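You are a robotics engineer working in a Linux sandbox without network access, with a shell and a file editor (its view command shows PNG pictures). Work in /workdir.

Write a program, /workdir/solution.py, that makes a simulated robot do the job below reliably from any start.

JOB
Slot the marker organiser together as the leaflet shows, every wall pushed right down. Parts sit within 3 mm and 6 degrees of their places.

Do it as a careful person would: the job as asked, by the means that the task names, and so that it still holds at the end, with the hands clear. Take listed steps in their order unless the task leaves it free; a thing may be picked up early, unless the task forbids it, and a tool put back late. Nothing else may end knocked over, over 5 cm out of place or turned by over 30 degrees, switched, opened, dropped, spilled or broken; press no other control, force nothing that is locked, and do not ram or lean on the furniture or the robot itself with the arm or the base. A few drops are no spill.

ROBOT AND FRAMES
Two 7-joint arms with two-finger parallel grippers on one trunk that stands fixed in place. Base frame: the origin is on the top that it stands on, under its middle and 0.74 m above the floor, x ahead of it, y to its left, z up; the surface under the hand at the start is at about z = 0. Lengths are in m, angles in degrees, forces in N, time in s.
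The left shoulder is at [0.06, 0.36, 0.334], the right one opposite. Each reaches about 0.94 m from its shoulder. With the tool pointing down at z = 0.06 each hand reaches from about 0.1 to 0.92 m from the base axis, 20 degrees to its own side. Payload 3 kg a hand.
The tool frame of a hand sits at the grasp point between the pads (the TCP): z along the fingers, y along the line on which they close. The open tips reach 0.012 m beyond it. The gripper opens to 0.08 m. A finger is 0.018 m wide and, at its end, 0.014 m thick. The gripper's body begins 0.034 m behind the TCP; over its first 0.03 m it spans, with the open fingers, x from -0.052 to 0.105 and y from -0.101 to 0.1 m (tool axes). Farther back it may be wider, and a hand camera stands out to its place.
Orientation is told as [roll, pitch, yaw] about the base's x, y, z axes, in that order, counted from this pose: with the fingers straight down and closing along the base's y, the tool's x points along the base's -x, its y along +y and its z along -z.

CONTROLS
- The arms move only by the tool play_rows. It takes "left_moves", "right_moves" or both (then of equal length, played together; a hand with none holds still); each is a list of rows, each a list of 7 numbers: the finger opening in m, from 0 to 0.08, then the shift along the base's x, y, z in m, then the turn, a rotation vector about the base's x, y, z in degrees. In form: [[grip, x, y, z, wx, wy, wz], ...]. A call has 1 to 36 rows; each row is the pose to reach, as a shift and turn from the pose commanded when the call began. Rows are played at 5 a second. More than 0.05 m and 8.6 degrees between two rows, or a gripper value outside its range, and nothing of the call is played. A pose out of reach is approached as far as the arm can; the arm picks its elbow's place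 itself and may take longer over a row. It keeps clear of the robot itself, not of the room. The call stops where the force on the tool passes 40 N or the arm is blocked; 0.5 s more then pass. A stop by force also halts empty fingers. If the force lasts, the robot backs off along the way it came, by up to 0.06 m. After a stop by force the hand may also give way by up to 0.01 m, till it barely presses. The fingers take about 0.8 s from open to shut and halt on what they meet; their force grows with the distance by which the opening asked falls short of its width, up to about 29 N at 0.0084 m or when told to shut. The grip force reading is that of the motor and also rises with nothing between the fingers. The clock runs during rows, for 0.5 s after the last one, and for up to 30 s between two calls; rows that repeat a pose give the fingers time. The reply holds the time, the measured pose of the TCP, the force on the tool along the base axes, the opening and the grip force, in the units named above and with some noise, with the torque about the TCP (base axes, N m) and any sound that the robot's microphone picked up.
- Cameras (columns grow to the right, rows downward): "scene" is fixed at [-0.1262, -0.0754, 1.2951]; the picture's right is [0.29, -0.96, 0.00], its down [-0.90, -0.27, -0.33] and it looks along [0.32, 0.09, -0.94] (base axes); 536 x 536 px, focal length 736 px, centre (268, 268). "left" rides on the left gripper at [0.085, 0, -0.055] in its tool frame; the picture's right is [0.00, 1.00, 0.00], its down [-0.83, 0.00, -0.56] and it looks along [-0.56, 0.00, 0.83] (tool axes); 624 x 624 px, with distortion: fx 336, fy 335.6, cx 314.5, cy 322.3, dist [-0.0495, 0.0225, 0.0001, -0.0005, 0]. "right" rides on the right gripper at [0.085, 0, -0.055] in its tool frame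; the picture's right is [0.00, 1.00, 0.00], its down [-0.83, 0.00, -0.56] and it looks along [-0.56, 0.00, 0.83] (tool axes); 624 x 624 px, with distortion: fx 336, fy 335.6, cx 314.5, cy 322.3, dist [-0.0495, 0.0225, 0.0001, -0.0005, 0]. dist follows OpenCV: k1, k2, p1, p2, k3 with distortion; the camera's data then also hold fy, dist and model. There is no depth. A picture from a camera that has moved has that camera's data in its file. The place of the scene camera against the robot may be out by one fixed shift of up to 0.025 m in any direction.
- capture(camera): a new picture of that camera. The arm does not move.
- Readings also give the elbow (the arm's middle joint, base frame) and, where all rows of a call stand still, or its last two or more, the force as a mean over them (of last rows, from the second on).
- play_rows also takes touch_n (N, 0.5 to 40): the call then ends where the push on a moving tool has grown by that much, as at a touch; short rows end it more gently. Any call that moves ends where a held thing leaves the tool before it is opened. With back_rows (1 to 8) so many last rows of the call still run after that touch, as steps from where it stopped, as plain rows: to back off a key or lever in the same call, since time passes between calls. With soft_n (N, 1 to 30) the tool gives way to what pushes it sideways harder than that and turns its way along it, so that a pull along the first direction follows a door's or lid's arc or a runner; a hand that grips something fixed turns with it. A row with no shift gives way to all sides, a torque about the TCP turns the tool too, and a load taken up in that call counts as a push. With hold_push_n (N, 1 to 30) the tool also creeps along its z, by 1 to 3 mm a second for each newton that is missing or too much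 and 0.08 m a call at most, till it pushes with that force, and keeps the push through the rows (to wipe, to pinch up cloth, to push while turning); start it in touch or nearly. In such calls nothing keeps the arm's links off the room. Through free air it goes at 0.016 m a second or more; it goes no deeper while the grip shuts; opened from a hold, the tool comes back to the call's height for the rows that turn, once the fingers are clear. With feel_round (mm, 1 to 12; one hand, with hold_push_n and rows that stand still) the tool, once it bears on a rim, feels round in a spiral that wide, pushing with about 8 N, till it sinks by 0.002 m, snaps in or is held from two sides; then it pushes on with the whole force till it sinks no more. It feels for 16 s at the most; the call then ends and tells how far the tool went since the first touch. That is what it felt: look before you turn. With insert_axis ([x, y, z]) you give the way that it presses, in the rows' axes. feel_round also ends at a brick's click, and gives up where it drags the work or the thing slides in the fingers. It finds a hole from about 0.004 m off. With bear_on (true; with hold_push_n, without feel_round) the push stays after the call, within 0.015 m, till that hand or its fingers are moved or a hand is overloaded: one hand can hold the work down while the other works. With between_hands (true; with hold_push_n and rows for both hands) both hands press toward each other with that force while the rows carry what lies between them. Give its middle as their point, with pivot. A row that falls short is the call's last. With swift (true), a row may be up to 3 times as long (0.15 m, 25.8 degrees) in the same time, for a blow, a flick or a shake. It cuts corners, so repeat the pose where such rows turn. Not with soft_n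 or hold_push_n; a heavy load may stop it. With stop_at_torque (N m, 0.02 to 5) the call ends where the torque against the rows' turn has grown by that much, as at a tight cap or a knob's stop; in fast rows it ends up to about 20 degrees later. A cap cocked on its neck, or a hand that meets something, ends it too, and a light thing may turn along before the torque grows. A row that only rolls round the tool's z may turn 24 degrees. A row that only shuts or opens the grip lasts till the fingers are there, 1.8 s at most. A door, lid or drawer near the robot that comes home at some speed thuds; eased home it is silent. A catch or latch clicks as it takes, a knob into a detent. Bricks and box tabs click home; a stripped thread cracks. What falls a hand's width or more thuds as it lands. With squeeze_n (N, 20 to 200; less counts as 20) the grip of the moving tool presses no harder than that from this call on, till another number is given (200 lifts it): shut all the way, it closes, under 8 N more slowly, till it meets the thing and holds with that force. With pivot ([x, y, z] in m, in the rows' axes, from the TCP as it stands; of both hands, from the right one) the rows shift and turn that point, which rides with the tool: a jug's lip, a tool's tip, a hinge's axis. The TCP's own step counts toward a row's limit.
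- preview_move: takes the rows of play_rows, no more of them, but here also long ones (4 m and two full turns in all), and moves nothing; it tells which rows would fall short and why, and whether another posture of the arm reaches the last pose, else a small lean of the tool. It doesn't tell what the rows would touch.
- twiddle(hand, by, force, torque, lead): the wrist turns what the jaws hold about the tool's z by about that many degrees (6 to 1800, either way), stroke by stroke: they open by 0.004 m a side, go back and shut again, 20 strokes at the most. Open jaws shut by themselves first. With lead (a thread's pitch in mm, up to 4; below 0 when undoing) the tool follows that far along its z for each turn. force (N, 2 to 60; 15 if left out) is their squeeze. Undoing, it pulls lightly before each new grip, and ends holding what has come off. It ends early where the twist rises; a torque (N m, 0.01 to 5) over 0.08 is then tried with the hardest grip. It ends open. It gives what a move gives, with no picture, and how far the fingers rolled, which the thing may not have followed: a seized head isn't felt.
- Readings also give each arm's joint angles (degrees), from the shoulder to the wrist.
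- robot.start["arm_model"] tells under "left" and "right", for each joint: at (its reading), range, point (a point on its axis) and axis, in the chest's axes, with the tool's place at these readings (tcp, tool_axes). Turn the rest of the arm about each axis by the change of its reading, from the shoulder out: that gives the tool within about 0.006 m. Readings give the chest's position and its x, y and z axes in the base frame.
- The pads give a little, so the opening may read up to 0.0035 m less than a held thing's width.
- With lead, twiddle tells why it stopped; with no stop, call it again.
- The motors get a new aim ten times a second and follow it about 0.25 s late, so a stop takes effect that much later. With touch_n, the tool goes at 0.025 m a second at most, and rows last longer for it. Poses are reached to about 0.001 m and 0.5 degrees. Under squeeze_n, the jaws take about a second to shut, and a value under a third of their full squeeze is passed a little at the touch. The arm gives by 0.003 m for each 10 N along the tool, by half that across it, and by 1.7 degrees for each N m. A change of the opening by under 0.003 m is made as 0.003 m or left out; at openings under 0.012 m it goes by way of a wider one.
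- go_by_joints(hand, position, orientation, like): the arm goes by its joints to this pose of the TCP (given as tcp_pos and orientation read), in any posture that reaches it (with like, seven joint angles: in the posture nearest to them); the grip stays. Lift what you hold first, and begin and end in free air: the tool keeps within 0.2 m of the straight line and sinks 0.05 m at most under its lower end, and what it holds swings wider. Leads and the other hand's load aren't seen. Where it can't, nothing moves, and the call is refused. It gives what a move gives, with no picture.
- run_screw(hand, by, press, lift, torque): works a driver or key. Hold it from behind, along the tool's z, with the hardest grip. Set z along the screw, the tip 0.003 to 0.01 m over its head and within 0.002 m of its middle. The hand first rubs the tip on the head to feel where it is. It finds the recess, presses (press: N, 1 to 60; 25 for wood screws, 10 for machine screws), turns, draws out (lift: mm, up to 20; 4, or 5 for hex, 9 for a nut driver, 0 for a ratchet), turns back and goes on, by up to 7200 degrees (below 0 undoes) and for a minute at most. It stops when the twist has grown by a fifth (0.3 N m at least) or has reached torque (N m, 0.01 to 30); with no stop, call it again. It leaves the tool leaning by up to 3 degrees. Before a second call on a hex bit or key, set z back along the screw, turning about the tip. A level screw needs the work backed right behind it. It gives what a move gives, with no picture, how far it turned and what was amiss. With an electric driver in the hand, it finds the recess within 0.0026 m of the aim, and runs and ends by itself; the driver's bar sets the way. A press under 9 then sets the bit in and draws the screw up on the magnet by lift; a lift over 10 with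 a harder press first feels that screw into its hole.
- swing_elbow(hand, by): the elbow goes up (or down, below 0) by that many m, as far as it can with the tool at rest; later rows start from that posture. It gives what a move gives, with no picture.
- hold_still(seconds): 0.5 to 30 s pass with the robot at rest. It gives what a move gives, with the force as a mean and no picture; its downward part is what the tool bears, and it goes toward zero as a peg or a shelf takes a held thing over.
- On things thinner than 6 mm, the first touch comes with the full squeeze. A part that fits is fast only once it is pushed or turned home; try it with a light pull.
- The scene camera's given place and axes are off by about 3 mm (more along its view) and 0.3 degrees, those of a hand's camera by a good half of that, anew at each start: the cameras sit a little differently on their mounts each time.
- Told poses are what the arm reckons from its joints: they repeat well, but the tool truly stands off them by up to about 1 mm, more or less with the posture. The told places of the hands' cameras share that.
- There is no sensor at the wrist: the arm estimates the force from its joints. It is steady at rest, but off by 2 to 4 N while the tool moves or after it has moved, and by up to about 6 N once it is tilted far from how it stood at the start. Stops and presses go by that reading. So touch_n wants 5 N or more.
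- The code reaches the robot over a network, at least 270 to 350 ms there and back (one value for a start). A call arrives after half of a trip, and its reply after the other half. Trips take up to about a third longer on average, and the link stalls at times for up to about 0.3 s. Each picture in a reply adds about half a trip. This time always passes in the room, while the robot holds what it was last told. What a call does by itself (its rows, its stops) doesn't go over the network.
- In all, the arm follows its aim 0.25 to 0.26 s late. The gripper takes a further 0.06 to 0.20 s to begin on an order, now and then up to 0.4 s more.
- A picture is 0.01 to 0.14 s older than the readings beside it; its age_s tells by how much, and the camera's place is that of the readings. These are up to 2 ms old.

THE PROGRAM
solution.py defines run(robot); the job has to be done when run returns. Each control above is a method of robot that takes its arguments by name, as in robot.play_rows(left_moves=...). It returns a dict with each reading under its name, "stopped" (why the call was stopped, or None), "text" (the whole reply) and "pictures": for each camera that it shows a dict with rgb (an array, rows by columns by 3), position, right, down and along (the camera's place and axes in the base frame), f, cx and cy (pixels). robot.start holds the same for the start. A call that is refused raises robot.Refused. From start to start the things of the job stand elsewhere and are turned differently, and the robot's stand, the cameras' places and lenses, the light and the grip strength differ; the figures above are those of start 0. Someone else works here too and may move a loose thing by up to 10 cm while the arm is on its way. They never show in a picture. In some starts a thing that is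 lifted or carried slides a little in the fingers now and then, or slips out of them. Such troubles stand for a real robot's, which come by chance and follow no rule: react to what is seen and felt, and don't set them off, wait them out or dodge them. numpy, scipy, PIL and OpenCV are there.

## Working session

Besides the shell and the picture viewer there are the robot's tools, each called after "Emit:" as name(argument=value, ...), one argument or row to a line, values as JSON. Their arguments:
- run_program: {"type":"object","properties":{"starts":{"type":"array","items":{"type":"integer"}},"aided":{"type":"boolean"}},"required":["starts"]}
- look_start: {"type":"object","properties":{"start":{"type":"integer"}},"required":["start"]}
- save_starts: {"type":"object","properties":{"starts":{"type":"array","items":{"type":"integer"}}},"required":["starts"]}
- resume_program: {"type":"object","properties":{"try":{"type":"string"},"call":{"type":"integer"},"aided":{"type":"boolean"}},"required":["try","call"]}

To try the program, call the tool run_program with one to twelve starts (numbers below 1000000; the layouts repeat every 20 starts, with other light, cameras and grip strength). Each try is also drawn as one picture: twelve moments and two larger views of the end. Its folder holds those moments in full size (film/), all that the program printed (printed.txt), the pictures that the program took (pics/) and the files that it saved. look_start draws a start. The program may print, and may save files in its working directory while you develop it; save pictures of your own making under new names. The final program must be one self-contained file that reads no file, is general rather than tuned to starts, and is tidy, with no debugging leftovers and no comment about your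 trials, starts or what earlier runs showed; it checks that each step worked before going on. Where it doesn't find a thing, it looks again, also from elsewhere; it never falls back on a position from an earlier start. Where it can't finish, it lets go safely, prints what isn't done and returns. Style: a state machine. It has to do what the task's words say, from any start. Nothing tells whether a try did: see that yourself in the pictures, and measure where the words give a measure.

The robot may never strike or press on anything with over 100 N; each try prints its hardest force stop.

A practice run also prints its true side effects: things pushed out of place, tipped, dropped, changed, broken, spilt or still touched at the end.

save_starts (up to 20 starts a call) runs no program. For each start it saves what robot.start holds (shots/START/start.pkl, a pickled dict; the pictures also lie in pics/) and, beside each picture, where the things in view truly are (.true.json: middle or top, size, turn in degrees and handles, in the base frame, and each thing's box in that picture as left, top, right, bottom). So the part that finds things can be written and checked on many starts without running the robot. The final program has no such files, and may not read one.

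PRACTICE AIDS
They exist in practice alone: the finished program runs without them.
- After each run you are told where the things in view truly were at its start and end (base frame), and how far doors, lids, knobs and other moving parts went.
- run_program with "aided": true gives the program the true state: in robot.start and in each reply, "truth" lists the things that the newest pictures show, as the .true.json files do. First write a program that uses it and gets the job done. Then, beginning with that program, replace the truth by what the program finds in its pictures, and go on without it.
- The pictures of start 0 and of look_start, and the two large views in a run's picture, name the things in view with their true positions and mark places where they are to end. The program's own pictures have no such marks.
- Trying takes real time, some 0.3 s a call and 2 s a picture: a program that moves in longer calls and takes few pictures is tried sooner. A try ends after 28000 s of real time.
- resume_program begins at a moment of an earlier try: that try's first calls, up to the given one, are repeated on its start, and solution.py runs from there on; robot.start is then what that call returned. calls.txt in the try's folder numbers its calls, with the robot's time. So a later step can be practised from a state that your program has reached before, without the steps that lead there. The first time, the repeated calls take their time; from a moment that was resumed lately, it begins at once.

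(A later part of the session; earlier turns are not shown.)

```bash
cd /workdir && cat src/f_find.py src/g_crew.py
```

```text
# ---------------------------------------------------------------- finding

BORNE_OUT = 0.35
LYING = spread((1, 1, 0.15), (0.01, 0.01, 0.4))


def on_mat(pose):
    return frame((*pose[:2, 3], MAT * MM), yaw=np.arctan2(pose[1, 0], pose[0, 0]) / DEG)


def find_board(views):
    """The mat's pose, depth and width in mm, from its colour in a plan view of the table."""
    cell = 3 * MM
    xs, ys = np.meshgrid(np.arange(0.07, 0.8, cell), np.arange(-0.7, 0.7, cell), indexing="ij")
    plan = np.stack([xs, ys, np.full_like(xs, MAT * MM)], -1)
    mat, count = np.zeros(xs.shape), np.zeros(xs.shape)
    for view in views:
        pixels, seen = view.project(plan)
        mat += seen * lookup(view.shares["mat"].astype(np.float32), pixels)
        count += seen * lookup((view.shares["mat"] + view.shares["walnut"]).astype(np.float32), pixels)
    mask = cv2.morphologyEx(np.uint8(mat > 0.3 + 0.4 * count), cv2.MORPH_OPEN, np.ones((3, 3), np.uint8))
    mask = cv2.morphologyEx(mask, cv2.MORPH_CLOSE, np.ones((13, 13), np.uint8))
    parts, labels, stats, _ = cv2.connectedComponentsWithStats(mask)
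    if parts < 2 or stats[1:, cv2.CC_STAT_AREA].max() * cell ** 2 < 0.03:
        return None
    points = plan[labels == 1 + stats[1:, cv2.CC_STAT_AREA].argmax()][:, :2]
    middle, size, angle = cv2.minAreaRect(np.float32(points / MM))
    yaw = (angle + (0 if size[0] < size[1] else 90) + 90) % 180 - 90
    return frame((middle[0] * MM, middle[1] * MM, 0), yaw=yaw), min(size) + 12, max(size) + 12


def colour_cast(view, board):
    """The gains that give the mat its own colour in a view."""
    pixels, seen = view.project(carry(board.pose, board.shape.skin(10 * MM)))
    colours = lookup(cv2.blur(view.rgb, (5, 5)), pixels[seen])
    colours = colours[likeness(colours)["mat"] > 0.9]
    if len(colours) < 100:
        return np.ones(3)
    gains = PAINTS["mat"][0] / np.median(colours / colours[:, 1:2], 0)
    return gains / gains[1]


class Space:
    """A grid of cells over the board, in which pictures vote for a paint."""

    CELL = 4 * MM

    def __init__(self, board, views, margin):
        self.views = views
        corners = carry(board.pose, board.shape.skin(1))
        self.origin, far = np.r_[corners.min(0)[:2] - margin, -self.CELL], np.r_[corners.max(0)[:2] + margin, 0.24]
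        cells = np.stack(np.meshgrid(*[np.arange(a, b, self.CELL) for a, b in zip(self.origin, far)], indexing="ij"), -1)
        self.size, self.pixels = np.array(cells.shape[:3]), []
        for view in views:
            pixels, seen = view.project(cells)
            index = np.round(pixels).astype(np.int32) @ np.int32([1, view.rgb.shape[1]])
            self.pixels.append(np.where(seen, index, 0))
        self.likely = np.where(board.shape.distance(carry(inv(board.pose), cells[:, :, :1])) < 0.02, 1, 0.6)

    def cells(self, points):
        cells = np.round((points - self.origin) / self.CELL).astype(int).clip(0, self.size - 1)
        return tuple(np.moveaxis(cells, -1, 0))

    def votes(self, paint, known=()):
        """A paint counts for a cell and the background against it, except where known walls account for the paint."""
        total = np.zeros((*self.size, 2), np.float32)
        for view, index in zip(self.views, self.pixels):
            own, mat, walnut = (view.shares[name].astype(np.float32) for name in (paint, "mat", "walnut"))
            against = 1.5 * mat * (paint != "mat") + walnut * {"walnut": 0, "birch": 0.6}.get(paint, 1)
            for wall in known:
                if wall.paint == paint:
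                    pixels = view.project(carry(wall.pose, wall.points))[0].clip(-2000, 2000)
                    cv2.fillConvexPoly(own, cv2.convexHull(np.int32(np.round(pixels))), 0)
            image = cv2.GaussianBlur(np.dstack([own - against, own + against]), (0, 0), 1.2)
            image[0, 0] = 0
            total += np.take(image.reshape(-1, 2), index, 0)
        votes = self.likely * total[..., 0] / (total[..., 1] + 1 + 0.15 * len(self.views))
        for wall, side in itertools.product(known, (-3 * MM, 0, 3 * MM)):
            votes[self.cells(carry(wall.pose, wall.points + side * Y))] = -0.5
        return np.pad(votes[1:-1, 1:-1, 1:-1], 1, constant_values=-1)

    def score(self, terms, turns, places):
        """The mean vote at each term's points, summed over the terms, for many poses."""
        turns = turns.as_matrix().transpose(0, 2, 1)
        return sum(votes[self.cells(points @ turns + places[:, None])].mean(1) for points, votes in terms)

    def best_poses(self, terms, upright, count=3000):
        """Poses with many votes, best first. They are sown where the first term's paint is and climb from there."""
        points, votes = terms[0]
        middle = points.mean(0)
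        terms = [(points - middle, votes) for points, votes in terms]
        free = np.array([1, 1, 0, 0, 0, 1] if upright else [1] * 6)
        chance = np.maximum(votes, 0).ravel().astype(float) ** 4 + 1e-12
        cells = np.transpose(np.unravel_index(RNG.choice(chance.size, count, p=chance / chance.sum()), self.size))
        turns = Rotation.from_rotvec(RNG.uniform(-np.pi, np.pi, (count, 3)) * free[3:])
        places = self.origin + cells * self.CELL - turns.apply(terms[0][0][RNG.integers(len(points), size=count)]) / 2
        if upright:
            places[:, 2] = MAT * MM + middle[2]
        score = self.score(terms, turns, places)
        for size in (1, 0.7, 0.45, 0.25, 0.12):
            for _ in range(14):
                steps = RNG.normal(size=(len(score), 6)) * spread(14, 14) * free * size * RNG.random((len(score), 6))
                tried = Rotation.from_rotvec(steps[:, 3:]) * turns
                new = self.score(terms, tried, places + steps[:, :3])
                steps *= (new > score)[:, None]
                turns, places = Rotation.from_rotvec(steps[:, 3:]) * turns, places + steps[:, :3]
                score = np.maximum(score, new)
            order = np.argsort(-score)[:len(score) // 2]
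            turns, places, score = turns[order], places[order], score[order]
        return [nudge(np.r_[place, turn]) @ frame(-middle) for place, turn in zip(places, turns.as_rotvec())]


def choose_pose(thing, parts, poses, views, scene, sigma):
    """Put a thing at the one of several rough poses that the edges bear out best. Gives their support."""
    trials = []
    for pose in poses:
        thing.put(pose)
        middle = (thing.shape.low + thing.shape.high) / 2
        for reach, size in ((14, 1), (6, 0.3)):
            search(thing, outlines(parts, views, scene, reach), sigma * size, middle)
        refine(parts, views, scene, {thing: (thing.local, sigma * 0.3)})
        share, count = support(parts, views, scene)
        trials.append(((share - 0.3) * count, share * (count > 30), thing.local))
    _, share, thing.local = max(trials, key=lambda trial: trial[0])
    return share


def distinct(poses, points, count):
    """The first few poses that put the points in clearly different places."""
    kept = []
    for pose in poses:
        if all(np.abs(carry(pose, points).mean(0) - carry(other, points).mean(0)).max() > 12 * MM
               or abs(pose[:3, 1] @ other[:3, 1]) < 0.97 for other in kept):
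            kept.append(pose)
    return kept[:count]


def find_base(bench, views):
    """Find the base, with the walls that are in it. True if the pictures bear it out."""
    space, base = Space(bench.board, views, 0.06), bench.base
    top = np.array([(x, y, BASE_HEIGHT) for x in range(-60, 80, 15) for y in range(-90, 91, 15)]) * MM
    ring = Prism.box((-96, 96), (-110, 110), (0, 1)).skin(12 * MM)
    ring = ring[(ring[:, 2] == 0) & (base.shape.distance(ring) > 8 * MM)]
    terms = [(top, space.votes("walnut")), (ring, space.votes("mat")),
             (bench.label.shape.skin(8 * MM), space.votes("white"))]
    terms += [(carry(wall.local, wall.shape.inside(12 * MM)), space.votes(wall.paint))
              for wall in bench.built[1:] if not wall.is_cross]
    poses = distinct(space.best_poses(terms, upright=True), top, 2)
    poses += [pose @ frame(yaw=180) for pose in poses]
    base.put(poses[0])
    return choose_pose(base, bench.built + [bench.label], poses, views, bench.things, LYING * 4) > BORNE_OUT


def find_walls(bench, views, walls, upright):
    """Find loose walls, first all by colour and then each by its edges. Those not borne out are left without a pose."""
    space, rough = Space(bench.board, views, 0.02 if upright else 0.12), {}
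    for wall in walls:
        wall.put(None)
    for wall in walls:
        points = wall.shape.inside(12 * MM)
        votes = space.votes(wall.paint, bench.walls)
        beside = np.vstack([points[::3] + 14 * MM * Y, points[1::3] - 14 * MM * Y])
        poses = space.best_poses([(points, votes), (beside, -0.4 * np.maximum(votes, 0))], upright)
        poses = distinct(poses, points, 1 if upright else 3)
        flips = [frame(yaw=180)] if wall.is_cross else []
        if not upright:
            flips += [flip @ frame(roll=180) for flip in flips + [np.eye(4)]]
        middle = frame(points.mean(0))
        rough[wall] = poses + [pose @ middle @ flip @ inv(middle) for pose in poses for flip in flips]
        wall.put(poses[0])
    sigma = spread((6, 2, 0.5), (2, 0.3, 1.5)) if upright else spread((6, 3, 5), (5, 3, 3))
    for wall in walls:
        if choose_pose(wall, [wall], rough[wall], views, bench.things, sigma) < BORNE_OUT:
            wall.put(None)


def calibrate(bench, views):
    """Correct the cameras' mounts, and the poses of all that is known, so that the views agree."""
    parts = bench.built + [bench.label] + bench.loose
    priors = {bench.base: (on_mat(bench.base.pose), LYING)}
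    for mount in {view.mount for view in views}:
        own = [view for view in views if view.mount is mount]
        search(mount, outlines(parts, own, bench.things, 10), spread((2, 2, 3), 0.2))
        priors[mount] = (np.eye(4), spread((2, 2, 4), 0.2))
    priors.update({wall: (wall.local, spread((1, 1, 0.5), (1, 0.3, 0.5))) for wall in bench.loose})
    priors.update({view.slack: (np.eye(4), spread(0.3, 0.04)) for view in views})
    refine(parts, views, bench.things, priors, (5, 3, 3))


def clamped(local):
    """A wall's pose in a hand as the pads allow it, and how freely it may have slid from there."""
    normal = local[:3, 1]
    if abs(normal[1]) < 0.7:
        return local, spread((3, 2, 1), (3, 2, 6))
    local = nudge(np.r_[0, 0, 0, shortest_turn(normal, Y * np.sign(normal[1]))]) @ local
    return shifted(local, -Y * local[1, 3]), spread((3, 0.1, 3), (0.1, 3, 0.1))


def seek_held(held, views, scene):
    """Find roughly how a wall has slid in the hand. Gives the prior for refining that."""
    for reach, size in ((30, 1.5), (8, 0.3)):
        search(held, outlines([held], views, scene, reach), clamped(held.local)[1] * size, inv(held.local)[:3, 3])
    return {held: clamped(held.local)}


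def slotted(wall):
    """A wall's pose in the base, with only the play that its groove or slots allow."""
    play = [0, 0, 1, not wall.is_cross, 1, 0]
    return wall.seat @ nudge(between(wall.seat, wall.local) * play)


def measure(bench, views, held=None):
    """Follow the base, the walls in it and a held wall. The first view is the reference for the others."""
    base, scene, parts = bench.base, bench.things, bench.built + [bench.label]
    base.put(on_mat(base.pose))
    search(base, outlines(parts, views[:1], scene, 20), LYING * 2.5)
    priors = {base: (on_mat(base.pose), LYING * 3), views[0].slack: (np.eye(4), spread(0.5, 0.08))}
    for view in views[1:]:
        search(view.slack, outlines(parts, [view], scene, 8), spread(1.5, 0.1))
        priors[view.slack] = (np.eye(4), spread(1, 0.15))
    for wall in bench.built[1:]:
        if len(views) > 1:
            search(wall, outlines([wall], views, scene, 12), spread((0.5, 0.1, 1), (0.3 if wall.is_cross else 3, 0.7, 0.05)))
        priors[wall] = (slotted(wall), spread((0.7, 0.2, 1), (1, 0.5, 0.1)))
    refine(parts, views, scene, priors, (5,))
    if held:
        priors |= seek_held(held, views, scene)
    refine(parts + [held] * bool(held), views, scene, priors, (5, 3, 3))
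    if support(parts, views, scene)[0] < BORNE_OUT:
        raise Trouble("the base is not where it was")
    if held and support([held], views, scene)[0] < BORNE_OUT:
        raise Trouble(f"the {held.name} is not in the hand as expected")


def measure_held(bench, views, held):
    """Follow a held wall, from the holding hand's view and from others."""
    priors = seek_held(held, views, bench.things) | {view.slack: (np.eye(4), spread(0.5, 0.08)) for view in views}
    refine([held], views, bench.things, priors, (5, 3, 3))
    if support([held], views, bench.things)[0] < BORNE_OUT:
        raise Trouble(f"the {held.name} is not in the hand as expected")


def take_stock(bench, views):
    """Check all that is known against new pictures, and find again what has moved."""
    base, parts = bench.base, bench.built + [bench.label]
    if choose_pose(base, parts, [on_mat(base.pose)], views, bench.things, LYING * 3) < BORNE_OUT:
        before = base.pose
        if not find_base(bench, views):
            base.put(before)
            return False
    refine(parts + bench.loose, views, bench.things, {view.slack: (np.eye(4), spread(0.7, 0.1)) for view in views})
    missing = [wall for wall in bench.long_walls + bench.cross_walls if wall.local is None]
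    for wall in bench.walls:
        before, host = wall.pose, wall.host
        if support([wall], views, bench.things)[1] > 60:
            share = choose_pose(wall, [wall], [before], views, bench.things, spread((1.5, 1, 1), (2, 1, 0.7)))
            wall.put(wall.pose, host)
            if share < BORNE_OUT:
                missing.append(wall)
    hosts = {wall: wall.host for wall in missing if wall.host is not base}
    if missing:
        find_walls(bench, views, missing, upright=False)
    for wall in missing:
        if wall.local is not None:
            wall.put(wall.pose, hosts.get(wall))
    return all(wall.local is not None for wall in missing)


# ---------------------------------------------------------------- getting about

Grasp = collections.namedtuple("Grasp", "pose opening cost")
APPROACH, SLACK_GRIP, TIGHT = 0.07, 0.014, 2.5 * MM


def face_grasp(x, z, side, depth, slant, flip, skew=0):
    """The tool's pose in a wall's frame, with the pads on its faces over the edge at (x, z)."""
    return frame((x, 0, z), pitch=side) @ frame(-Z * depth, roll=skew, pitch=slant) @ tool_pose((0, 0, 0), flip)


def top_grasps(wall, balance=None):
    """Grasps over the top edge, the better the nearer they are to a place along it."""
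    places = (40, 0, -40) if wall.is_cross else (0, 18, -18, 54, -54, 78, -78)
    balance = places[0] * MM if balance is None else balance
    return [Grasp(face_grasp(x * MM, wall.height(x * MM), 0, depth * MM, slant, flip), 0.018,
                  abs(x * MM - balance) / 0.03 + abs(slant) / 15 + (11 - depth) / 8)
            for x, depth, slant, flip in itertools.product(places, (11, 7, 4, 2), (0, 10, -10, 20, -20), (0, 180))]


def rim_grasps(wall):
    """Grasps all round the rim of a wall that has fallen, also with the pads askew to its faces."""
    rim = [(x * MM, z, side) for x in (0, 40, -40, 64, -64) for z, side in ((wall.height(x * MM), 0), (0, 180))]
    rim += [(x, wall.height(x) * share, 90 * np.sign(x)) for x in (wall.shape.low[0], wall.shape.high[0])
            for share in (0.25, 0.5, 0.75)]
    lean = np.sign(wall.pose[2, 1])
    return [Grasp(face_grasp(x, z, side, depth * MM, slant, flip, -skew * lean), 0.018 + skew * 0.3 * MM,
                  1 + abs(x) / 0.05 + abs(slant) / 30 + (8 - depth) / 6 + skew / 6)
            for (x, z, side), depth, slant, flip, skew
            in itertools.product(rim, (8, 2), (0, 25, -25, 50, -50), (0, 180), (0, 12, 24))]


def edge_grasps(wall):
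    """Grasps across a lying wall, from its foot to its top edge."""
    up, grasps = np.sign(wall.pose[2, 1]), []
    slope = np.arctan2(wall.height(0.01) - wall.height(0), 0.01) / 2
    for x, beyond, flip in itertools.product((0, -40, -10, 10) if wall.is_cross else (54, -54, 18, -18), (5, 2, -0.7), (0, 180)):
        height = wall.height(x * MM)
        middle = frame((x * MM, up * (10 - beyond) * MM, height / 2), pitch=-slope / DEG)
        if height < 0.078:
            grasps.append(Grasp(middle @ frame(roll=-90 * up) @ tool_pose((0, 0, 0), flip), min(height + 0.012, 0.08),
                                3 + (5 - beyond) / 5))
    return grasps


def end_grasps(wall):
    """Grasps over the upper part of either end, with the camera on top."""
    return [Grasp(face_grasp(end * wall.shape.high[0], wall.height(0) - 14 * MM, 90 * end, 2 * MM, -slant * end,
                             90 - 90 * end), 0.03, slant / 15)
            for slant, end in itertools.product((5, 15, 25), (1, -1))]


def is_across(hold):
    """Whether a hold is by a wall's edges rather than by its faces."""
    return abs(hold[1, 1]) < 0.7


def squared(hold):
    """A hold as it is once the fingers have shut."""
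    return inv(clamped(inv(hold))[0])


def meeting_poses(holds, place):
    """Poses of a wall at a place, in which a left and a right hand that hold it each lean to their own side."""
    across = unit(carry(holds[0], WRIST) - carry(holds[1], WRIST))
    down = sum(hold[:3, 2] - 0.2 * hold[:3, 0] for hold in holds)
    up = unit(across * (down @ across) - down)
    pose = np.eye(4)
    pose[:3, :3] = [np.cross(across, up), across, up]
    pose = pose @ frame(-(holds[0][:3, 3] + holds[1][:3, 3]) / 2)
    return [frame(place, pitch=pitch, yaw=yaw) @ pose for pitch in (0, -25, 25) for yaw in (0, 20, -20)]


class Crew:
    """Both hands, moving clear of what is on the bench."""

    def __init__(self, robot, bench):
        self.robot, self.bench, self.readings = robot, bench, robot.start
        self.hands = left, right = Hand(self, "left"), Hand(self, "right")
        left.other, right.other = right, left

    def load(self, hand):
        return next((wall for wall in self.bench.walls if wall.host is hand), None)

    def points(self, hand, opening):
        load = self.load(hand)
        return np.vstack([hand_points(opening)] + ([carry(load.local, load.points)] if load else []))

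    def has_room(self, points, poses, gap, without=(), besides=()):
        """Whether points that ride on a tool keep a gap from the bench, the robot's feet and further solids."""
        solids = self.bench.solids(*without) + list(besides)
        posts = [((0, 0), 0.07)] + [(hand.shoulder[:2], 0.094) for hand in self.hands]
        for pose in poses:
            placed = carry(pose, points)
            if clearance(placed, solids) < gap or any(
                    np.linalg.norm(placed[:, :2] - post, axis=1).min() < radius + gap for post, radius in posts):
                return False
        return True

    def can_look_from(self, hand, pose):
        return hand.strain(pose) < 0.97 and self.has_room(hand_points(0.08), [pose], 0.02, (),
                                                          hand_solids(hand.other.pose, hand.other.opening))

    def overpass(self, hand, goal):
        """The lowest way across, from over the hand to over a goal, that keeps well clear."""
        points, solids = self.points(hand, hand.grip), self.bench.solids(self.load(hand))
        for level in min(hand.pose[2, 3], goal[2, 3]) + np.arange(0, 0.3, 0.02):
            way = [raised(hand.pose, level), raised(goal, level)]
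            across = hand.path(way, 0.02)[len(hand.path(way[:1], 0.02)) - 1:]
            if all(clearance(carry(pose, points), solids) > 0.018 for pose in across):
                break
        return way

    def travel(self, hand, goal):
        hand.go(*self.overpass(hand, goal), goal, step=0.02 if self.load(hand) else 0.04)

    def withdraw(self, hand):
        """Back an empty hand out from among things, the way it went in."""
        if not self.has_room(hand_points(hand.grip), [hand.pose], 0.015):
            if hand.grip < SLACK_GRIP:
                hand.set_grip(max(SLACK_GRIP, min(hand.opening + 0.008, 0.08)))
            hand.play(hand.path([backed(hand.pose, APPROACH)], 0.02))

    def park(self, hand):
        if not hand.near(hand.rest, 0.03, 10):
            self.travel(hand, hand.rest)

    def tour(self, hand, target, sights):
        """Pictures of a target from those of the sights (azimuth, elevation, distance) that a hand can get to."""
        views = []
        for sight in sights:
            poses = (viewpoint(target, *sight, spin=spin) for spin in (0, 25, -25))
            pose = next((pose for pose in poses if self.can_look_from(hand, pose)), None)
            if pose is not None:
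                hand.grip = 0.08
                hand.play(hand.path([*self.overpass(hand, pose), pose]))
                views.append(hand.look())
        return views

    def watch(self, hand, target, azimuth, elevation):
        """Bring a hand's camera to where it sees a target from the hand's own side."""
        hand.grip = 0.08
        for turn, rise, distance in sorted(itertools.product((0, -10, 10, -20, -30), (0, 10, 20), (0.3, 0.34)),
                                           key=lambda change: abs(change[0]) + change[1] + 300 * change[2]):
            pose = viewpoint(target, (azimuth + turn) * hand.outward, elevation + rise, distance, 25)
            if self.can_look_from(hand, pose) and hand.reaches(*self.overpass(hand, pose), pose):
                return self.travel(hand, pose)
        raise Trouble(f"the {hand.side} hand has nowhere to watch from")
```

```bash
cd /workdir && cat src/h_plan.py src/i_job.py; cut -c1-220 runs/029_start43/log.txt | head -130
```

```text
# ---------------------------------------------------------------- choosing hands and grasps

Plan = collections.namedtuple("Plan", "hand wall grasp")
Meeting = collections.namedtuple("Meeting", "pose grasp")


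class Planner:
    """Works out which hand takes a wall, and how, so that it can be brought to its seat."""

    def __init__(self, crew):
        self.crew, self.bench = crew, crew.bench

    def tool_at(self, wall, hold, height):
        """Where the tool is when a wall, held in a given way, is at a height over its seat."""
        return self.bench.base.pose @ frame(Z * height) @ wall.seat @ hold

    def needs_helper(self, wall):
        """Until one cross wall is in, the long walls can tip in their grooves."""
        return wall.is_cross and not any(other.host is self.bench.base for other in self.bench.cross_walls)

    def can_take(self, hand, wall, grasp, besides=()):
        poses = [backed(wall.pose @ grasp.pose, way) for way in (0, 0.003, 0.02, 0.045, APPROACH)]
        points, without = hand_points(grasp.opening), [wall] * is_across(grasp.pose)
        if is_across(grasp.pose) and not self.crew.has_room(points, [poses.pop(0)], 0.3 * MM, without):
            return False
        return (poses[0][2, 2] < 0.1 and hand.strain(poses[0]) < 1 and hand.strain(poses[-1]) < 1
                and self.crew.has_room(points, poses, TIGHT, without, besides))

    def can_insert(self, hand, wall, hold):
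        poses = [self.tool_at(wall, hold, height) for height in (0, 0.02, 0.11)]
        return (not is_across(hold) and poses[0][2, 2] < -0.85 and max(map(hand.strain, poses)) < 1
                and self.crew.has_room(hand_points(SLACK_GRIP), poses, TIGHT, [wall])
                and (not self.needs_helper(wall) or self.steadying_grasp(hand.other, wall, hold) is not None))

    def steadying_grasp(self, helper, wall, hold, steadied=None):
        """A grasp on a long wall's end, on the helper's side and clear of the hand that holds a cross wall."""
        steadied = steadied or self.bench.long_walls[0]
        worker = [solid for height in (0.01, 0.07) for solid in hand_solids(self.tool_at(wall, hold, height), 0.004)]
        return next((grasp for grasp in end_grasps(steadied) if (steadied.pose @ grasp.pose)[1, 2] * helper.outward < 0
                     and self.can_take(helper, steadied, grasp, worker)), None)

    def meeting(self, giver, wall, hold):
        """Where and how the other hand can take a wall over so as to insert it, or None."""
        taker, place = giver.other, carry(self.bench.base.pose, (0.06, 0, 0.24))
        giving = [solid for opening in (0.004, 0.08) for solid in hand_solids(hold, opening)]
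        for grasp in sorted(top_grasps(wall), key=lambda grasp: grasp.cost):
            way = [backed(grasp.pose, distance) for distance in (0, 0.03, 0.06, 0.1)]
            if all(clearance(carry(pose, hand_points(grasp.opening)), giving, floor=-1) > 6 * MM for pose in way) \
                    and self.can_insert(taker, wall, grasp.pose):
                holds = [hold, grasp.pose][::int(giver.outward)]
                for pose in meeting_poses(holds, place):
                    if all(hand.strain(pose @ tool) < 0.9 and self.crew.has_room(hand_points(0.08), [pose @ tool], 0.015, [wall])
                           for hand, tool in ((giver, hold), (taker, grasp.pose), (taker, way[-1]))):
                        return Meeting(pose, grasp)
        return None

    def previewed(self, hand, wall, grasp, onward):
        """Whether the robot itself expects to reach a grasp and the poses that follow it."""
        self.crew.park(hand.other)
        pose = wall.pose @ grasp.pose
        over = backed(pose, APPROACH)
        return hand.reaches(*self.crew.overpass(hand, over), over, pose, *onward)

    def best(self, walls, grasps):
        """The best hand, wall and grasp, or None. A wall changes hands only if it has to."""
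        def cost(plan):
            pose, seated = plan.wall.pose @ plan.grasp.pose, self.tool_at(plan.wall, plan.grasp.pose, 0)
            return (plan.grasp.cost + 2 * np.linalg.norm(pose[:2, 3] - seated[:2, 3]) + 2 * (1 + pose[2, 2])
                    + max(plan.hand.strain(pose), plan.hand.strain(seated), 0.7))

        plans = sorted((Plan(hand, wall, grasp) for wall in walls for grasp in grasps(wall) for hand in self.crew.hands
                        if (wall.pose @ grasp.pose)[2, 2] < -0.3), key=cost)
        can_take = functools.cache(lambda i: self.can_take(*plans[i]))
        direct = (plan for i, plan in enumerate(plans)
                  if can_take(i) and self.can_insert(plan.hand, plan.wall, squared(plan.grasp.pose)))
        for hand, wall, grasp in itertools.islice(direct, 10):
            seated = self.tool_at(wall, squared(grasp.pose), 0)
            over = [shifted(pose, Z * 0.12) for pose in (wall.pose @ grasp.pose, seated) if wall.host is None]
            if self.previewed(hand, wall, grasp, over + [seated]):
                return Plan(hand, wall, grasp)
        indirect = (plan for i, plan in enumerate(plans) if plan.wall.host is None and can_take(i))
        for hand, wall, grasp in itertools.islice(indirect, 40):
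            meeting = self.meeting(hand, wall, squared(grasp.pose))
            if meeting and self.previewed(hand, wall, grasp, [shifted(wall.pose @ grasp.pose, Z * 0.12),
                                                              meeting.pose @ squared(grasp.pose)]):
                return Plan(hand, wall, grasp)
        return None


# ---------------------------------------------------------------- the job

class Job:
    """The state machine. Each state is a method that gives the next state; any trouble leads to recover."""

    def __init__(self, robot):
        self.bench = Bench()
        self.crew = Crew(robot, self.bench)
        self.planner = Planner(self.crew)
        self.plan = self.focus = None
        self.tries = collections.Counter()

    def run(self):
        state = self.survey
        while state:
            try:
                state = state()
            except (Trouble, self.crew.robot.Refused) as trouble:
                print(f"{state.__name__}: {trouble}")
                state = None if state == self.finish else self.recover

    def faults(self, wall):
        """What is amiss with a wall in the base."""
        base = self.bench.base
        faults = ["not right down"] * bool(wall.end_heights(base).max() > (2 if wall.is_cross else 1.5) * MM)
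        return faults + ["leaning"] * bool(abs(wall.lean(base)) > 3)

    def tool_at(self, height):
        """Where the tool has to be for the held wall to be at a height over its seat."""
        return self.planner.tool_at(self.plan.wall, inv(self.plan.wall.local), height)

    def grip(self, hand, wall, grasp):
        """Move in from the approach, shut the fingers and check that they hold the wall."""
        pose = wall.pose @ grasp.pose
        hand.go(backed(pose, 0.03), step=0.02)
        if is_across(grasp.pose):
            hand.play(hand.path([backed(pose, -1.5 * MM)], 0.01), touch_n=6)
            if not hand.near(pose):
                raise Trouble(f"the fingers do not get down beside the {wall.name}")
        else:
            hand.go(pose, step=0.02, touch_n=12)
        hand.set_grip(0)
        width = wall.height(grasp.pose[0, 3]) if is_across(grasp.pose) else 4 * MM
        if not max(2 * MM, width - 8 * MM) < hand.opening < grasp.opening - 1.5 * MM:
            raise Trouble(f"the fingers did not close on the {wall.name}")
        wall.put(wall.pose, hand)
        wall.local = clamped(wall.local)[0]
        self.plan = Plan(hand, wall, grasp)

    def survey(self):
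        """Find the board, the base and the walls, and how the cameras sit on the hands."""
        crew, bench, again = self.crew, self.bench, self.tries["trouble", 0]
        overviews = []
        for hand in crew.hands:
            hand.go(raised(hand.pose, 0.38), hand.rest)
        for hand in crew.hands:
            place = 0.38 + 0.02 * again, 0.05 + (0.14 - 0.04 * again) * hand.outward, 0.38 + 0.03 * again
            hand.go(tool_pose(place, 0, (0, 25)))
            overviews.append(hand.look())
            hand.go(hand.rest)
        board = find_board(overviews)
        if board is None:
            raise Trouble("the board is not to be seen")
        bench.set_board(*board)
        for hand, view in zip(crew.hands, overviews):
            hand.tint = hand.tint * colour_cast(view, bench.board)
        views = [View(view.picture, hand.mount, hand.tint) for hand, view in zip(crew.hands, overviews)]
        if not find_base(bench, views):
            raise Trouble("the base is not to be seen")
        for hand in crew.hands:
            side, far_end = 90 * hand.outward, carry(bench.board.pose, (-0.02, -0.2 * hand.outward, 0.03))
            views += crew.tour(hand, carry(bench.base.pose, Z * 0.02),
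                               [(180, 75, 0.24), (-side, 70, 0.24), (0, 65, 0.24), (side, 70, 0.24)])
            views += crew.tour(hand, far_end, [(side, 80, 0.33), (180, 75, 0.33)])
            crew.park(hand)
        calibrate(bench, views)
        find_walls(bench, views, bench.long_walls + bench.cross_walls, upright=True)
        calibrate(bench, views)
        bench.add_racks()
        self.focus = bench.base.pose[:3, 3]
        return self.choose if len(bench.walls) == len(GROOVES) + len(SLOTS) else self.look_again

    def choose(self):
        """Seat a wall that is not home yet, or else plan the leaflet's next step."""
        bench = self.bench
        for wall in bench.built[1:]:
            if self.faults(wall) and self.tries["seat", wall] < 3:
                self.tries["seat", wall] += 1
                ends = wall.end_heights(bench.base)
                balance = 0.054 * np.sign(ends[1] - ends[0]) if np.ptp(ends) > 1.5 * MM else None
                self.plan = self.planner.best([wall], lambda wall: top_grasps(wall, balance))
                if self.plan:
                    return self.pick
        if not bench.due():
            return self.finish
        walls = [wall for wall in bench.due() if wall.local is not None]
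        fallen = [wall for wall in walls if wall.pose[2, 2] < 0.98]
        self.plan = (self.planner.best(fallen, lambda wall: top_grasps(wall) + rim_grasps(wall) + edge_grasps(wall))
                     or self.planner.best([wall for wall in walls if wall not in fallen], top_grasps))
        if self.plan is None:
            raise Trouble(f"there is no way to take the {bench.due()[0].name}")
        return self.pick

    def pick(self):
        """Look at the wall from close by, and take hold of it."""
        hand, wall, grasp = self.plan
        bench, in_base = self.bench, wall.host is self.bench.base
        self.focus, hand.grip = carry(wall.pose, wall.points.mean(0)), grasp.opening
        self.crew.travel(hand, backed(wall.pose @ grasp.pose, APPROACH))
        view = hand.look()
        if in_base:
            measure(bench, [view])
        else:
            search(wall, outlines([wall], [view], bench.things, 12), spread((2, 1, 0.3), (1, 0.2, 0.3)))
            refine([wall], [view], bench.things, {wall: (wall.local, spread((1, 1, 0.3), (0.5, 0.2, 0.5)))})
            if support([wall], [view], bench.things)[0] < BORNE_OUT:
                raise Trouble(f"the {wall.name} is not where it was")
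        self.grip(hand, wall, grasp)
        return self.insert if in_base else self.bring

    def hand_over(self):
        """Hold the wall out for the other hand to take by its top edge."""
        giver, wall, held_by = self.plan
        taker, meeting = giver.other, self.planner.meeting(giver, wall, inv(wall.local))
        if meeting is None:
            raise Trouble(f"the other hand cannot take the {wall.name}")
        self.crew.travel(giver, meeting.pose @ inv(wall.local))
        views, taker.grip = [giver.look()], meeting.grasp.opening
        measure_held(self.bench, views, wall)
        for distance in (0.14, 0.08):
            self.crew.travel(taker, backed(wall.pose @ meeting.grasp.pose, distance))
            views.append(taker.look())
            measure_held(self.bench, views, wall)
        self.grip(taker, wall, meeting.grasp)
        giver.set_grip(held_by.opening)
        giver.go(backed(giver.pose, 0.1), step=0.02)
        self.crew.park(giver)
        return self.bring

    def bring(self):
        """Carry the wall over its place, see that the base is still there, and come down near it."""
        hand, wall, _ = self.plan
        if not self.planner.can_insert(hand, wall, inv(wall.local)) and self.planner.meeting(hand, wall, inv(wall.local)):
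            return self.hand_over
        top = max(thing.local[2, 3] * (thing.host is not None) + thing.shape.high[2] for thing in self.bench.built)
        self.crew.travel(hand, self.tool_at(top - wall.seat[2, 3] + 0.025))
        self.focus = self.bench.base.pose[:3, 3]
        measure(self.bench, [hand.look()])
        if not wall.is_cross:
            hand.go(self.tool_at(wall.entry + 0.025), step=0.02)
        return self.insert

    def insert(self):
        """Line the wall up under both cameras, push it home and let go."""
        hand, wall, _ = self.plan
        bench = self.bench

        def observe():
            measure(bench, [hand.look(), hand.other.look()], self.crew.load(hand))

        middle = carry(bench.base.pose @ wall.seat, Z * (0.07 if wall.is_cross else 0.03))
        self.crew.watch(hand.other, middle, *((80, 25) if wall.is_cross else (65, 35)))
        observe()
        if wall.end_heights(bench.base).min() > wall.entry:
            hand.go(self.tool_at(wall.entry + 12 * MM), self.tool_at(wall.entry + 6 * MM), step=0.02)
            observe()
            hand.go(self.tool_at(wall.entry + 2.5 * MM))
        if self.planner.needs_helper(wall) and wall.end_heights(bench.base).min() > 0.016:
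            self.thread(hand, wall)
        hand.lower(self.tool_at(0), -6 * MM, 18 + 3 * self.tries["seat", wall])
        observe()
        if not bench.adopt(wall):
            raise Trouble(f"the {wall.name} does not go in")
        hand.set_grip(SLACK_GRIP)
        hand.go(backed(hand.pose, APPROACH))
        observe()
        return self.choose

    def thread(self, hand, wall):
        """Pass the first cross wall down the slots while the other hand keeps the tallest wall upright."""
        helper, rear = hand.other, self.bench.long_walls[0]
        if hand.lower(self.tool_at(0), 66 * MM, 18) > 68 * MM:
            raise Trouble("the cross wall does not enter its slot")
        grasp = self.planner.steadying_grasp(helper, wall, inv(wall.local))
        if grasp is None:
            return
        pose = self.bench.base.pose @ rear.seat @ grasp.pose
        away = shifted(backed(pose, 0.1), Z * 0.03)
        helper.grip = grasp.opening
        helper.go(raised(away, helper.pose[2, 3]), away)
        helper.go(backed(pose, 0.03), pose, step=0.02)
        helper.set_grip(0.008)
        hand.lower(self.tool_at(0), 14 * MM, 18)
        helper.set_grip(grasp.opening)
        helper.go(backed(pose, 0.03), away, step=0.02)
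        helper.grip = 0.08
        helper.go(shifted(away, Z * 0.05))

    def recover(self):
        """Get the hands clear after any trouble, keeping only a wall that is still held in free air."""
        crew, bench = self.crew, self.bench
        step = len(bench.built) - 1
        self.tries["trouble", step] += 1
        if self.tries["trouble", step] > 7:
            return self.finish
        if self.focus is None:
            return self.survey
        for hand in sorted(crew.hands, key=lambda hand: crew.load(hand) is not None):
            wall = crew.load(hand)
            if wall:
                self.focus = carry(wall.pose, wall.points.mean(0))
                if hand.opening < 2 * MM:
                    wall.put(None)
                elif not bench.adopt(wall):
                    if not crew.has_room(carry(wall.local, wall.points), [hand.pose], 0.015, [wall]):
                        hand.go(shifted(hand.pose, Z * 0.03), step=0.01)
                    continue
            crew.withdraw(hand)
        return self.look_again

    def look_again(self):
        """Look round the place of the trouble, and then all over the board, till everything is found."""
        crew, bench = self.crew, self.bench
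        free = [hand for hand in crew.hands if not crew.load(hand)]
        places = [np.r_[self.focus[:2], 0.04]] + [carry(bench.board.pose, (0, y, 0.04)) for y in (0, 0.22, -0.22)]
        views, turn = [hand.look() for hand in crew.hands if hand not in free], 15 * sum(self.tries.values())
        for hand in free:
            crew.park(hand)
        for place in places:
            for hand in free:
                side = 90 * hand.outward
                sights = [(side - 40, 55, 0.32), (side + 40, 55, 0.32)]
                if len(free) > 1:
                    sights += [(180 + turn % 40 - 20, 75, 0.3), (side, 85, 0.3)]
                views += crew.tour(hand, place, sights)
                crew.park(hand)
            if take_stock(bench, views):
                break
        while any(bench.adopt(wall) for wall in bench.due() if wall in bench.loose):
            pass
        return self.choose if len(free) > 1 else self.bring

    def finish(self):
        """Put down anything still held, move both hands clear and say what is not done."""
        for hand in self.crew.hands:
            self.crew.withdraw(hand)
            self.crew.park(hand)


def run(robot):
    Job(robot).run()
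== survey 0
1 l 15 t=3.9 [0.4497, 0.4201, 0.5802] [0.1, -0.1, -100.0] F [-1.7, 2.7, -1.5] w 0.08 [24, -29, -23, 108, -11, 99, -98]  
2 r 15 t=7.7 [0.4496, -0.4211, 0.5801] [0.0, -0.1, 100.2] F [0.4, 0.8, -0.5] w 0.08 [14, -27, -16, 108, -7, 98, -102]  
3 l 16 t=11.9 [0.38, 0.1901, 0.3797] [0.0, 24.8, -0.1] F [-0.2, 3.1, -2.8] w 0.08 [13, -20, 8, 130, 11, 93, 19]  
4 cap left
5 l 16 t=16.6 [0.4504, 0.4201, 0.5804] [-0.1, 0.0, -100.1] F [0.3, 1.6, -1.9] w 0.08 [25, -29, -23, 108, -11, 99, -97]  
6 r 16 t=20.6 [0.3799, -0.0895, 0.3801] [-0.2, 25.2, -0.2] F [1.2, 0.1, 0.0] w 0.08 [10, -12, 22, 122, 17, 92, 28]  
7 cap right
8 r 16 t=25.4 [0.4499, -0.4206, 0.58] [0.4, -0.1, 100.3] F [-0.2, 0.0, -0.4] w 0.08 [14, -27, -16, 108, -7, 99, -102]  
9 l 18 t=33.2 [0.3334, -0.0517, 0.202] [-0.1, 3.1, 0.0] F [-0.9, 1.9, -0.5] w 0.08 [23, 3, 33, 136, 1, 43, 55]  
10 cap left
11 l 35 t=41.6 [0.2878, -0.0516, 0.2023] [-8.1, -0.6, 112.4] F [0.1, 1.9, -0.6] w 0.08 [26, -2, 37, 142, -11, 40, -176]  
12 cap left
13 l 13 t=45.6 [0.3232, -0.0519, 0.2037] [0.3, -6.8, -179.9] F [-1.5, 3.1, -1.6] w 0.08 [23, 3, 33, 136, 6, 46, -128]  
14 cap left
15 l 15 t=50.1 [0.3136, -0.057, 0.2035] [0.0, -2.4, -90.0] F [-0.1, 0.8, -0.7] w 0.08 [26, 0, 32, 140, 2, 38, -33]  
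16 cap left
17 l 8 t=53.1 [0.3333, -0.2696, 0.2886] [-0.1, 8.4, -90.1] F [-0.4, 1.6, 0.9] w 0.08 [46, 36, 30, 77, -20, 80, -13]  
18 cap left
19 l 15 t=57.5 [0.3307, -0.2502, 0.29] [-0.1, 2.9, 0.3] F [0.2, 0.5, 0.0] w 0.08 [49, 25, 19, 92, -6, 66, 70]  
20 cap left
21 l 21 t=63.1 [0.4496, 0.4202, 0.5794] [0.0, 0.1, -100.2] F [0.2, 0.6, 0.0] w 0.08 [33, -31, -28, 108, -14, 100, -94]  
22 r 16 t=67.2 [0.3329, -0.0518, 0.2022] [-0.2, 3.0, -0.3] F [1.3, 0.6, -0.1] w 0.08 [6, -14, 43, 151, 17, 42, 36]  
23 cap right
24 r 35 t=75.6 [0.2885, -0.0511, 0.2019] [7.8, -0.5, -112.0] F [1.1, 0.7, -0.3] w 0.08 [43, -16, 13, 158, -7, 37, -187]  
25 cap right
26 r 13 t=79.6 [0.3236, -0.0521, 0.2038] [0.2, -7.2, 179.6] F [0.1, 0.2, -0.1] w 0.08 [36, -10, 12, 150, 10, 45, -139]  
27 cap right
28 r 15 t=84.1 [0.3133, -0.047, 0.2034] [-0.2, -1.8, 90.0] F [-0.2, 1.5, 0.5] w 0.08 [25, -15, 27, 155, 13, 37, -48]  
29 cap right
30 r 8 t=87.1 [0.3336, 0.1694, 0.2891] [0.2, 7.7, 90.1] F [0.0, 0.1, -0.6] w 0.08 [31, 17, 36, 104, -14, 69, -18]  
31 cap right
32 r 15 t=91.5 [0.3302, 0.1493, 0.2892] [-0.1, 3.0, -0.2] F [0.9, -0.3, -0.1] w 0.08 [35, 9, 28, 114, -2, 59, 63]  
33 cap right
34 r 19 t=96.7 [0.4495, -0.4206, 0.58] [0.1, 0.1, 100.3] F [-0.2, 1.3, 0.1] w 0.08 [29, -30, -26, 108, -13, 100, -96]  
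   cpu 24.2
== look_again 34
35 l 15 t=120.8 [0.3695, 0.0157, 0.2744] [0.2, -17.0, -130.2] F [0.2, 0.6, -1.3] w 0.08 [58, -11, -15, 140, 19, 50, -98]  
36 cap left
37 l 15 t=125.3 [0.26, 0.0164, 0.275] [0.0, -17.0, -49.8] F [0.1, 1.1, 0.6] w 0.08 [45, -30, 17, 162, 10, 31, 4]  
38 cap left
39 l 9 t=128.6 [0.3187, -0.0508, 0.2697] [-0.1, 2.9, -19.9] F [-0.5, 1.5, -1.5] w 0.08 [35, -5, 22, 134, 5, 54, 34]  
40 cap left
41 l 13 t=132.6 [0.3143, -0.095, 0.2668] [-0.3, 13.0, -90.2] F [-0.5, 3.7, 0.4] w 0.08 [38, 7, 26, 119, -9, 67, -22]  
42 cap left
43 l 18 t=137.7 [0.4501, 0.4203, 0.5799] [0.3, -0.1, -99.7] F [-1.1, 0.3, -0.6] w 0.08 [21, -28, -20, 108, -10, 98, -99]  
44 r 13 t=141.1 [0.3698, -0.1161, 0.2741] [0.0, -16.9, 130.0] F [0.8, 0.0, 0.7] w 0.08 [51, -22, -18, 150, 12, 53, -104]  
45 cap right
46 r 23 t=147.1 [0.3189, -0.0509, 0.2706] [0.0, 2.6, -20.1] F [0.4, 0.4, -0.4] w 0.08 [30, -21, 19, 149, 12, 52, 61]  
47 cap right
48 r 18 t=152.2 [0.3156, -0.0059, 0.2661] [0.2, 13.1, 90.3] F [-0.2, -0.8, -0.6] w 0.08 [41, -8, 16, 136, -6, 63, -31]  
49 cap right
50 r 16 t=156.8 [0.4493, -0.4208, 0.5803] [0.0, 0.1, 99.8] F [0.0, -0.4, 0.1] w 0.08 [29, -30, -26, 108, -13, 100, -95]  
51 l 15 t=170.3 [0.4084, 0.0158, 0.274] [-0.1, -16.8, -130.2] F [0.2, 1.9, -1.9] w 0.08 [44, -5, -4, 134, 21, 53, -103]  
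52 cap left
53 l 15 t=174.7 [0.2987, 0.0155, 0.2749] [0.1, -17.3, -50.0] F [1.2, 0.8, 0.1] w 0.08 [37, -26, 21, 159, 14, 30, -4]  
54 cap left
55 l 9 t=178.0 [0.3574, -0.0518, 0.2705] [0.3, 3.1, -19.8] F [-0.8, 1.8, -1.3] w 0.08 [26, -1, 27, 129, 3, 55, 32]  
56 cap left
57 l 13 t=182.0 [0.3538, -0.0953, 0.2654] [-0.4, 12.9, -90.2] F [-1.5, 0.8, 0.0] w 0.08 [29, 11, 32, 115, -12, 68, -24]  
58 cap left
59 l 18 t=187.0 [0.4498, 0.4207, 0.5809] [0.2, 0.0, -99.9] F [-1.3, 0.8, -0.9] w 0.08 [12, -27, -15, 108, -7, 98, -102]  
60 r 14 t=190.6 [0.2983, -0.117, 0.2748] [-0.4, -16.9, 50.0] F [0.3, 0.8, -0.2] w 0.08 [35, -44, 14, 171, 18, 36, -17]  
61 cap right
62 r 15 t=195.1 [0.4085, -0.1158, 0.2743] [0.3, -17.2, 130.0] F [-0.1, 0.8, -1.2] w 0.08 [49, -16, -19, 144, 14, 55, -108]  
63 cap right
64 r 23 t=201.1 [0.3576, -0.0523, 0.2705] [0.0, 3.1, -20.2] F [0.5, 0.6, -1.0] w 0.08 [32, -16, 13, 145, 8, 52, 60]  
65 cap right
66 r 18 t=206.1 [0.3537, -0.0063, 0.2663] [0.0, 12.9, 90.1] F [-0.3, -0.9, -1.0] w 0.08 [40, -5, 13, 133, -8, 62, -33]  
67 cap right
68 r 16 t=210.8 [0.4497, -0.42, 0.5794] [0.1, 0.0, 100.1] F [0.3, 1.4, -0.2] w 0.08 [31, -30, -27, 108, -14, 100, -95]  
69 l 11 t=231.0 [0.4087, 0.2351, 0.2748] [-0.3, -16.9, -129.9] F [-0.2, 1.3, -0.9] w 0.08 [28, -23, -14, 150, 11, 60, -121]  
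70 cap left
71 l 18 t=236.0 [0.3577, 0.1689, 0.2696] [0.1, 2.7, -20.3] F [0.9, 1.8, -1.0] w 0.08 [12, -30, 20, 156, 13, 56, 2]  
72 cap left
73 l 13 t=240.0 [0.3535, 0.1246, 0.2662] [-0.1, 13.4, -90.0] F [-0.3, 1.6, -1.5] w 0.08 [23, -21, 19, 149, -4, 60, -47]  
74 cap left
75 l 14 t=244.3 [0.4498, 0.4203, 0.58] [-0.1, -0.3, -100.0] F [-1.0, 1.7, 0.7] w 0.08 [14, -27, -16, 108, -7, 98, -101]  
76 r 18 t=248.8 [0.2976, 0.1034, 0.2747] [-0.2, -16.6, 50.0] F [0.8, 0.9, 0.6] w 0.08 [31, -8, 33, 141, 0, 30, 14]  
77 cap right
78 r 15 t=253.2 [0.4097, 0.1037, 0.2742] [0.0, -17.4, 130.0] F [0.7, 1.6, -1.1] w 0.08 [26, 9, 24, 119, 18, 52, -91]  
79 cap right
80 r 23 t=259.2 [0.3571, 0.1685, 0.2704] [0.3, 2.8, -20.1] F [1.1, 0.2, 0.0] w 0.08 [48, 14, 13, 110, 0, 56, 81]  
81 cap right
82 r 18 t=264.2 [0.3543, 0.2133, 0.2659] [0.0, 13.1, 90.2] F [-0.6, -2.0, 0.1] w 0.08 [46, 29, 23, 88, -16, 78, -18]  
83 cap right
84 r 20 t=269.7 [0.4499, -0.4201, 0.5804] [-0.2, 0.1, 99.8] F [-0.2, 0.2, 0.2] w 0.08 [18, -28, -18, 108, -9, 98, -100]  
85 l 20 t=297.7 [0.4086, -0.2049, 0.2745] [-0.1, -16.9, -130.0] F [-0.5, 0.8, -1.9] w 0.08 [41, 22, 15, 101, 13, 55, -82]  
86 cap left
87 l 15 t=302.1 [0.2988, -0.2042, 0.2746] [0.1, -17.1, -49.9] F [1.1, -0.5, -1.4] w 0.08 [62, 8, 6, 122, -11, 34, 26]  
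88 cap left
89 l 9 t=305.4 [0.3579, -0.2715, 0.2708] [0.0, 3.0, -20.2] F [-1.3, 0.2, -1.5] w 0.08 [61, 31, 4, 83, 0, 68, 44]  
90 cap left
91 l 16 t=310.0 [0.3264, -0.3093, 0.2649] [2.2, 13.5, -114.0] F [-2.1, 0.7, -1.0] w 0.08 [63, 42, 13, 65, -19, 83, -37]  
92 cap left
93 l 23 t=316.1 [0.4502, 0.4204, 0.5804] [0.0, -0.1, -100.2] F [0.1, 1.5, -0.4] w 0.08 [30, -30, -27, 108, -13, 100, -95]  
94 r 10 t=318.9 [0.408, -0.3366, 0.2746] [0.2, -16.8, 130.0] F [0.6, 0.9, 0.2] w 0.08 [29, -28, -30, 151, -1, 64, -127]  
95 cap right
96 r 23 t=325.0 [0.3584, -0.272, 0.27] [0.0, 2.7, -19.9] F [0.7, -0.1, 1.3] w 0.08 [2, -39, 14, 163, 12, 58, 26]  
97 cap right
98 r 18 t=330.0 [0.3533, -0.2259, 0.266] [-0.3, 13.2, 90.2] F [0.0, -0.3, -0.4] w 0.08 [25, -32, 6, 160, -10, 59, -55]  
99 cap right
100 r 12 t=333.8 [0.45, -0.4205, 0.5803] [0.2, 0.0, 100.0] F [0.6, 0.8, 0.1] w 0.08 [21, -28, -20, 108, -10, 99, -99]  
   cpu 78.8
== choose 100
```

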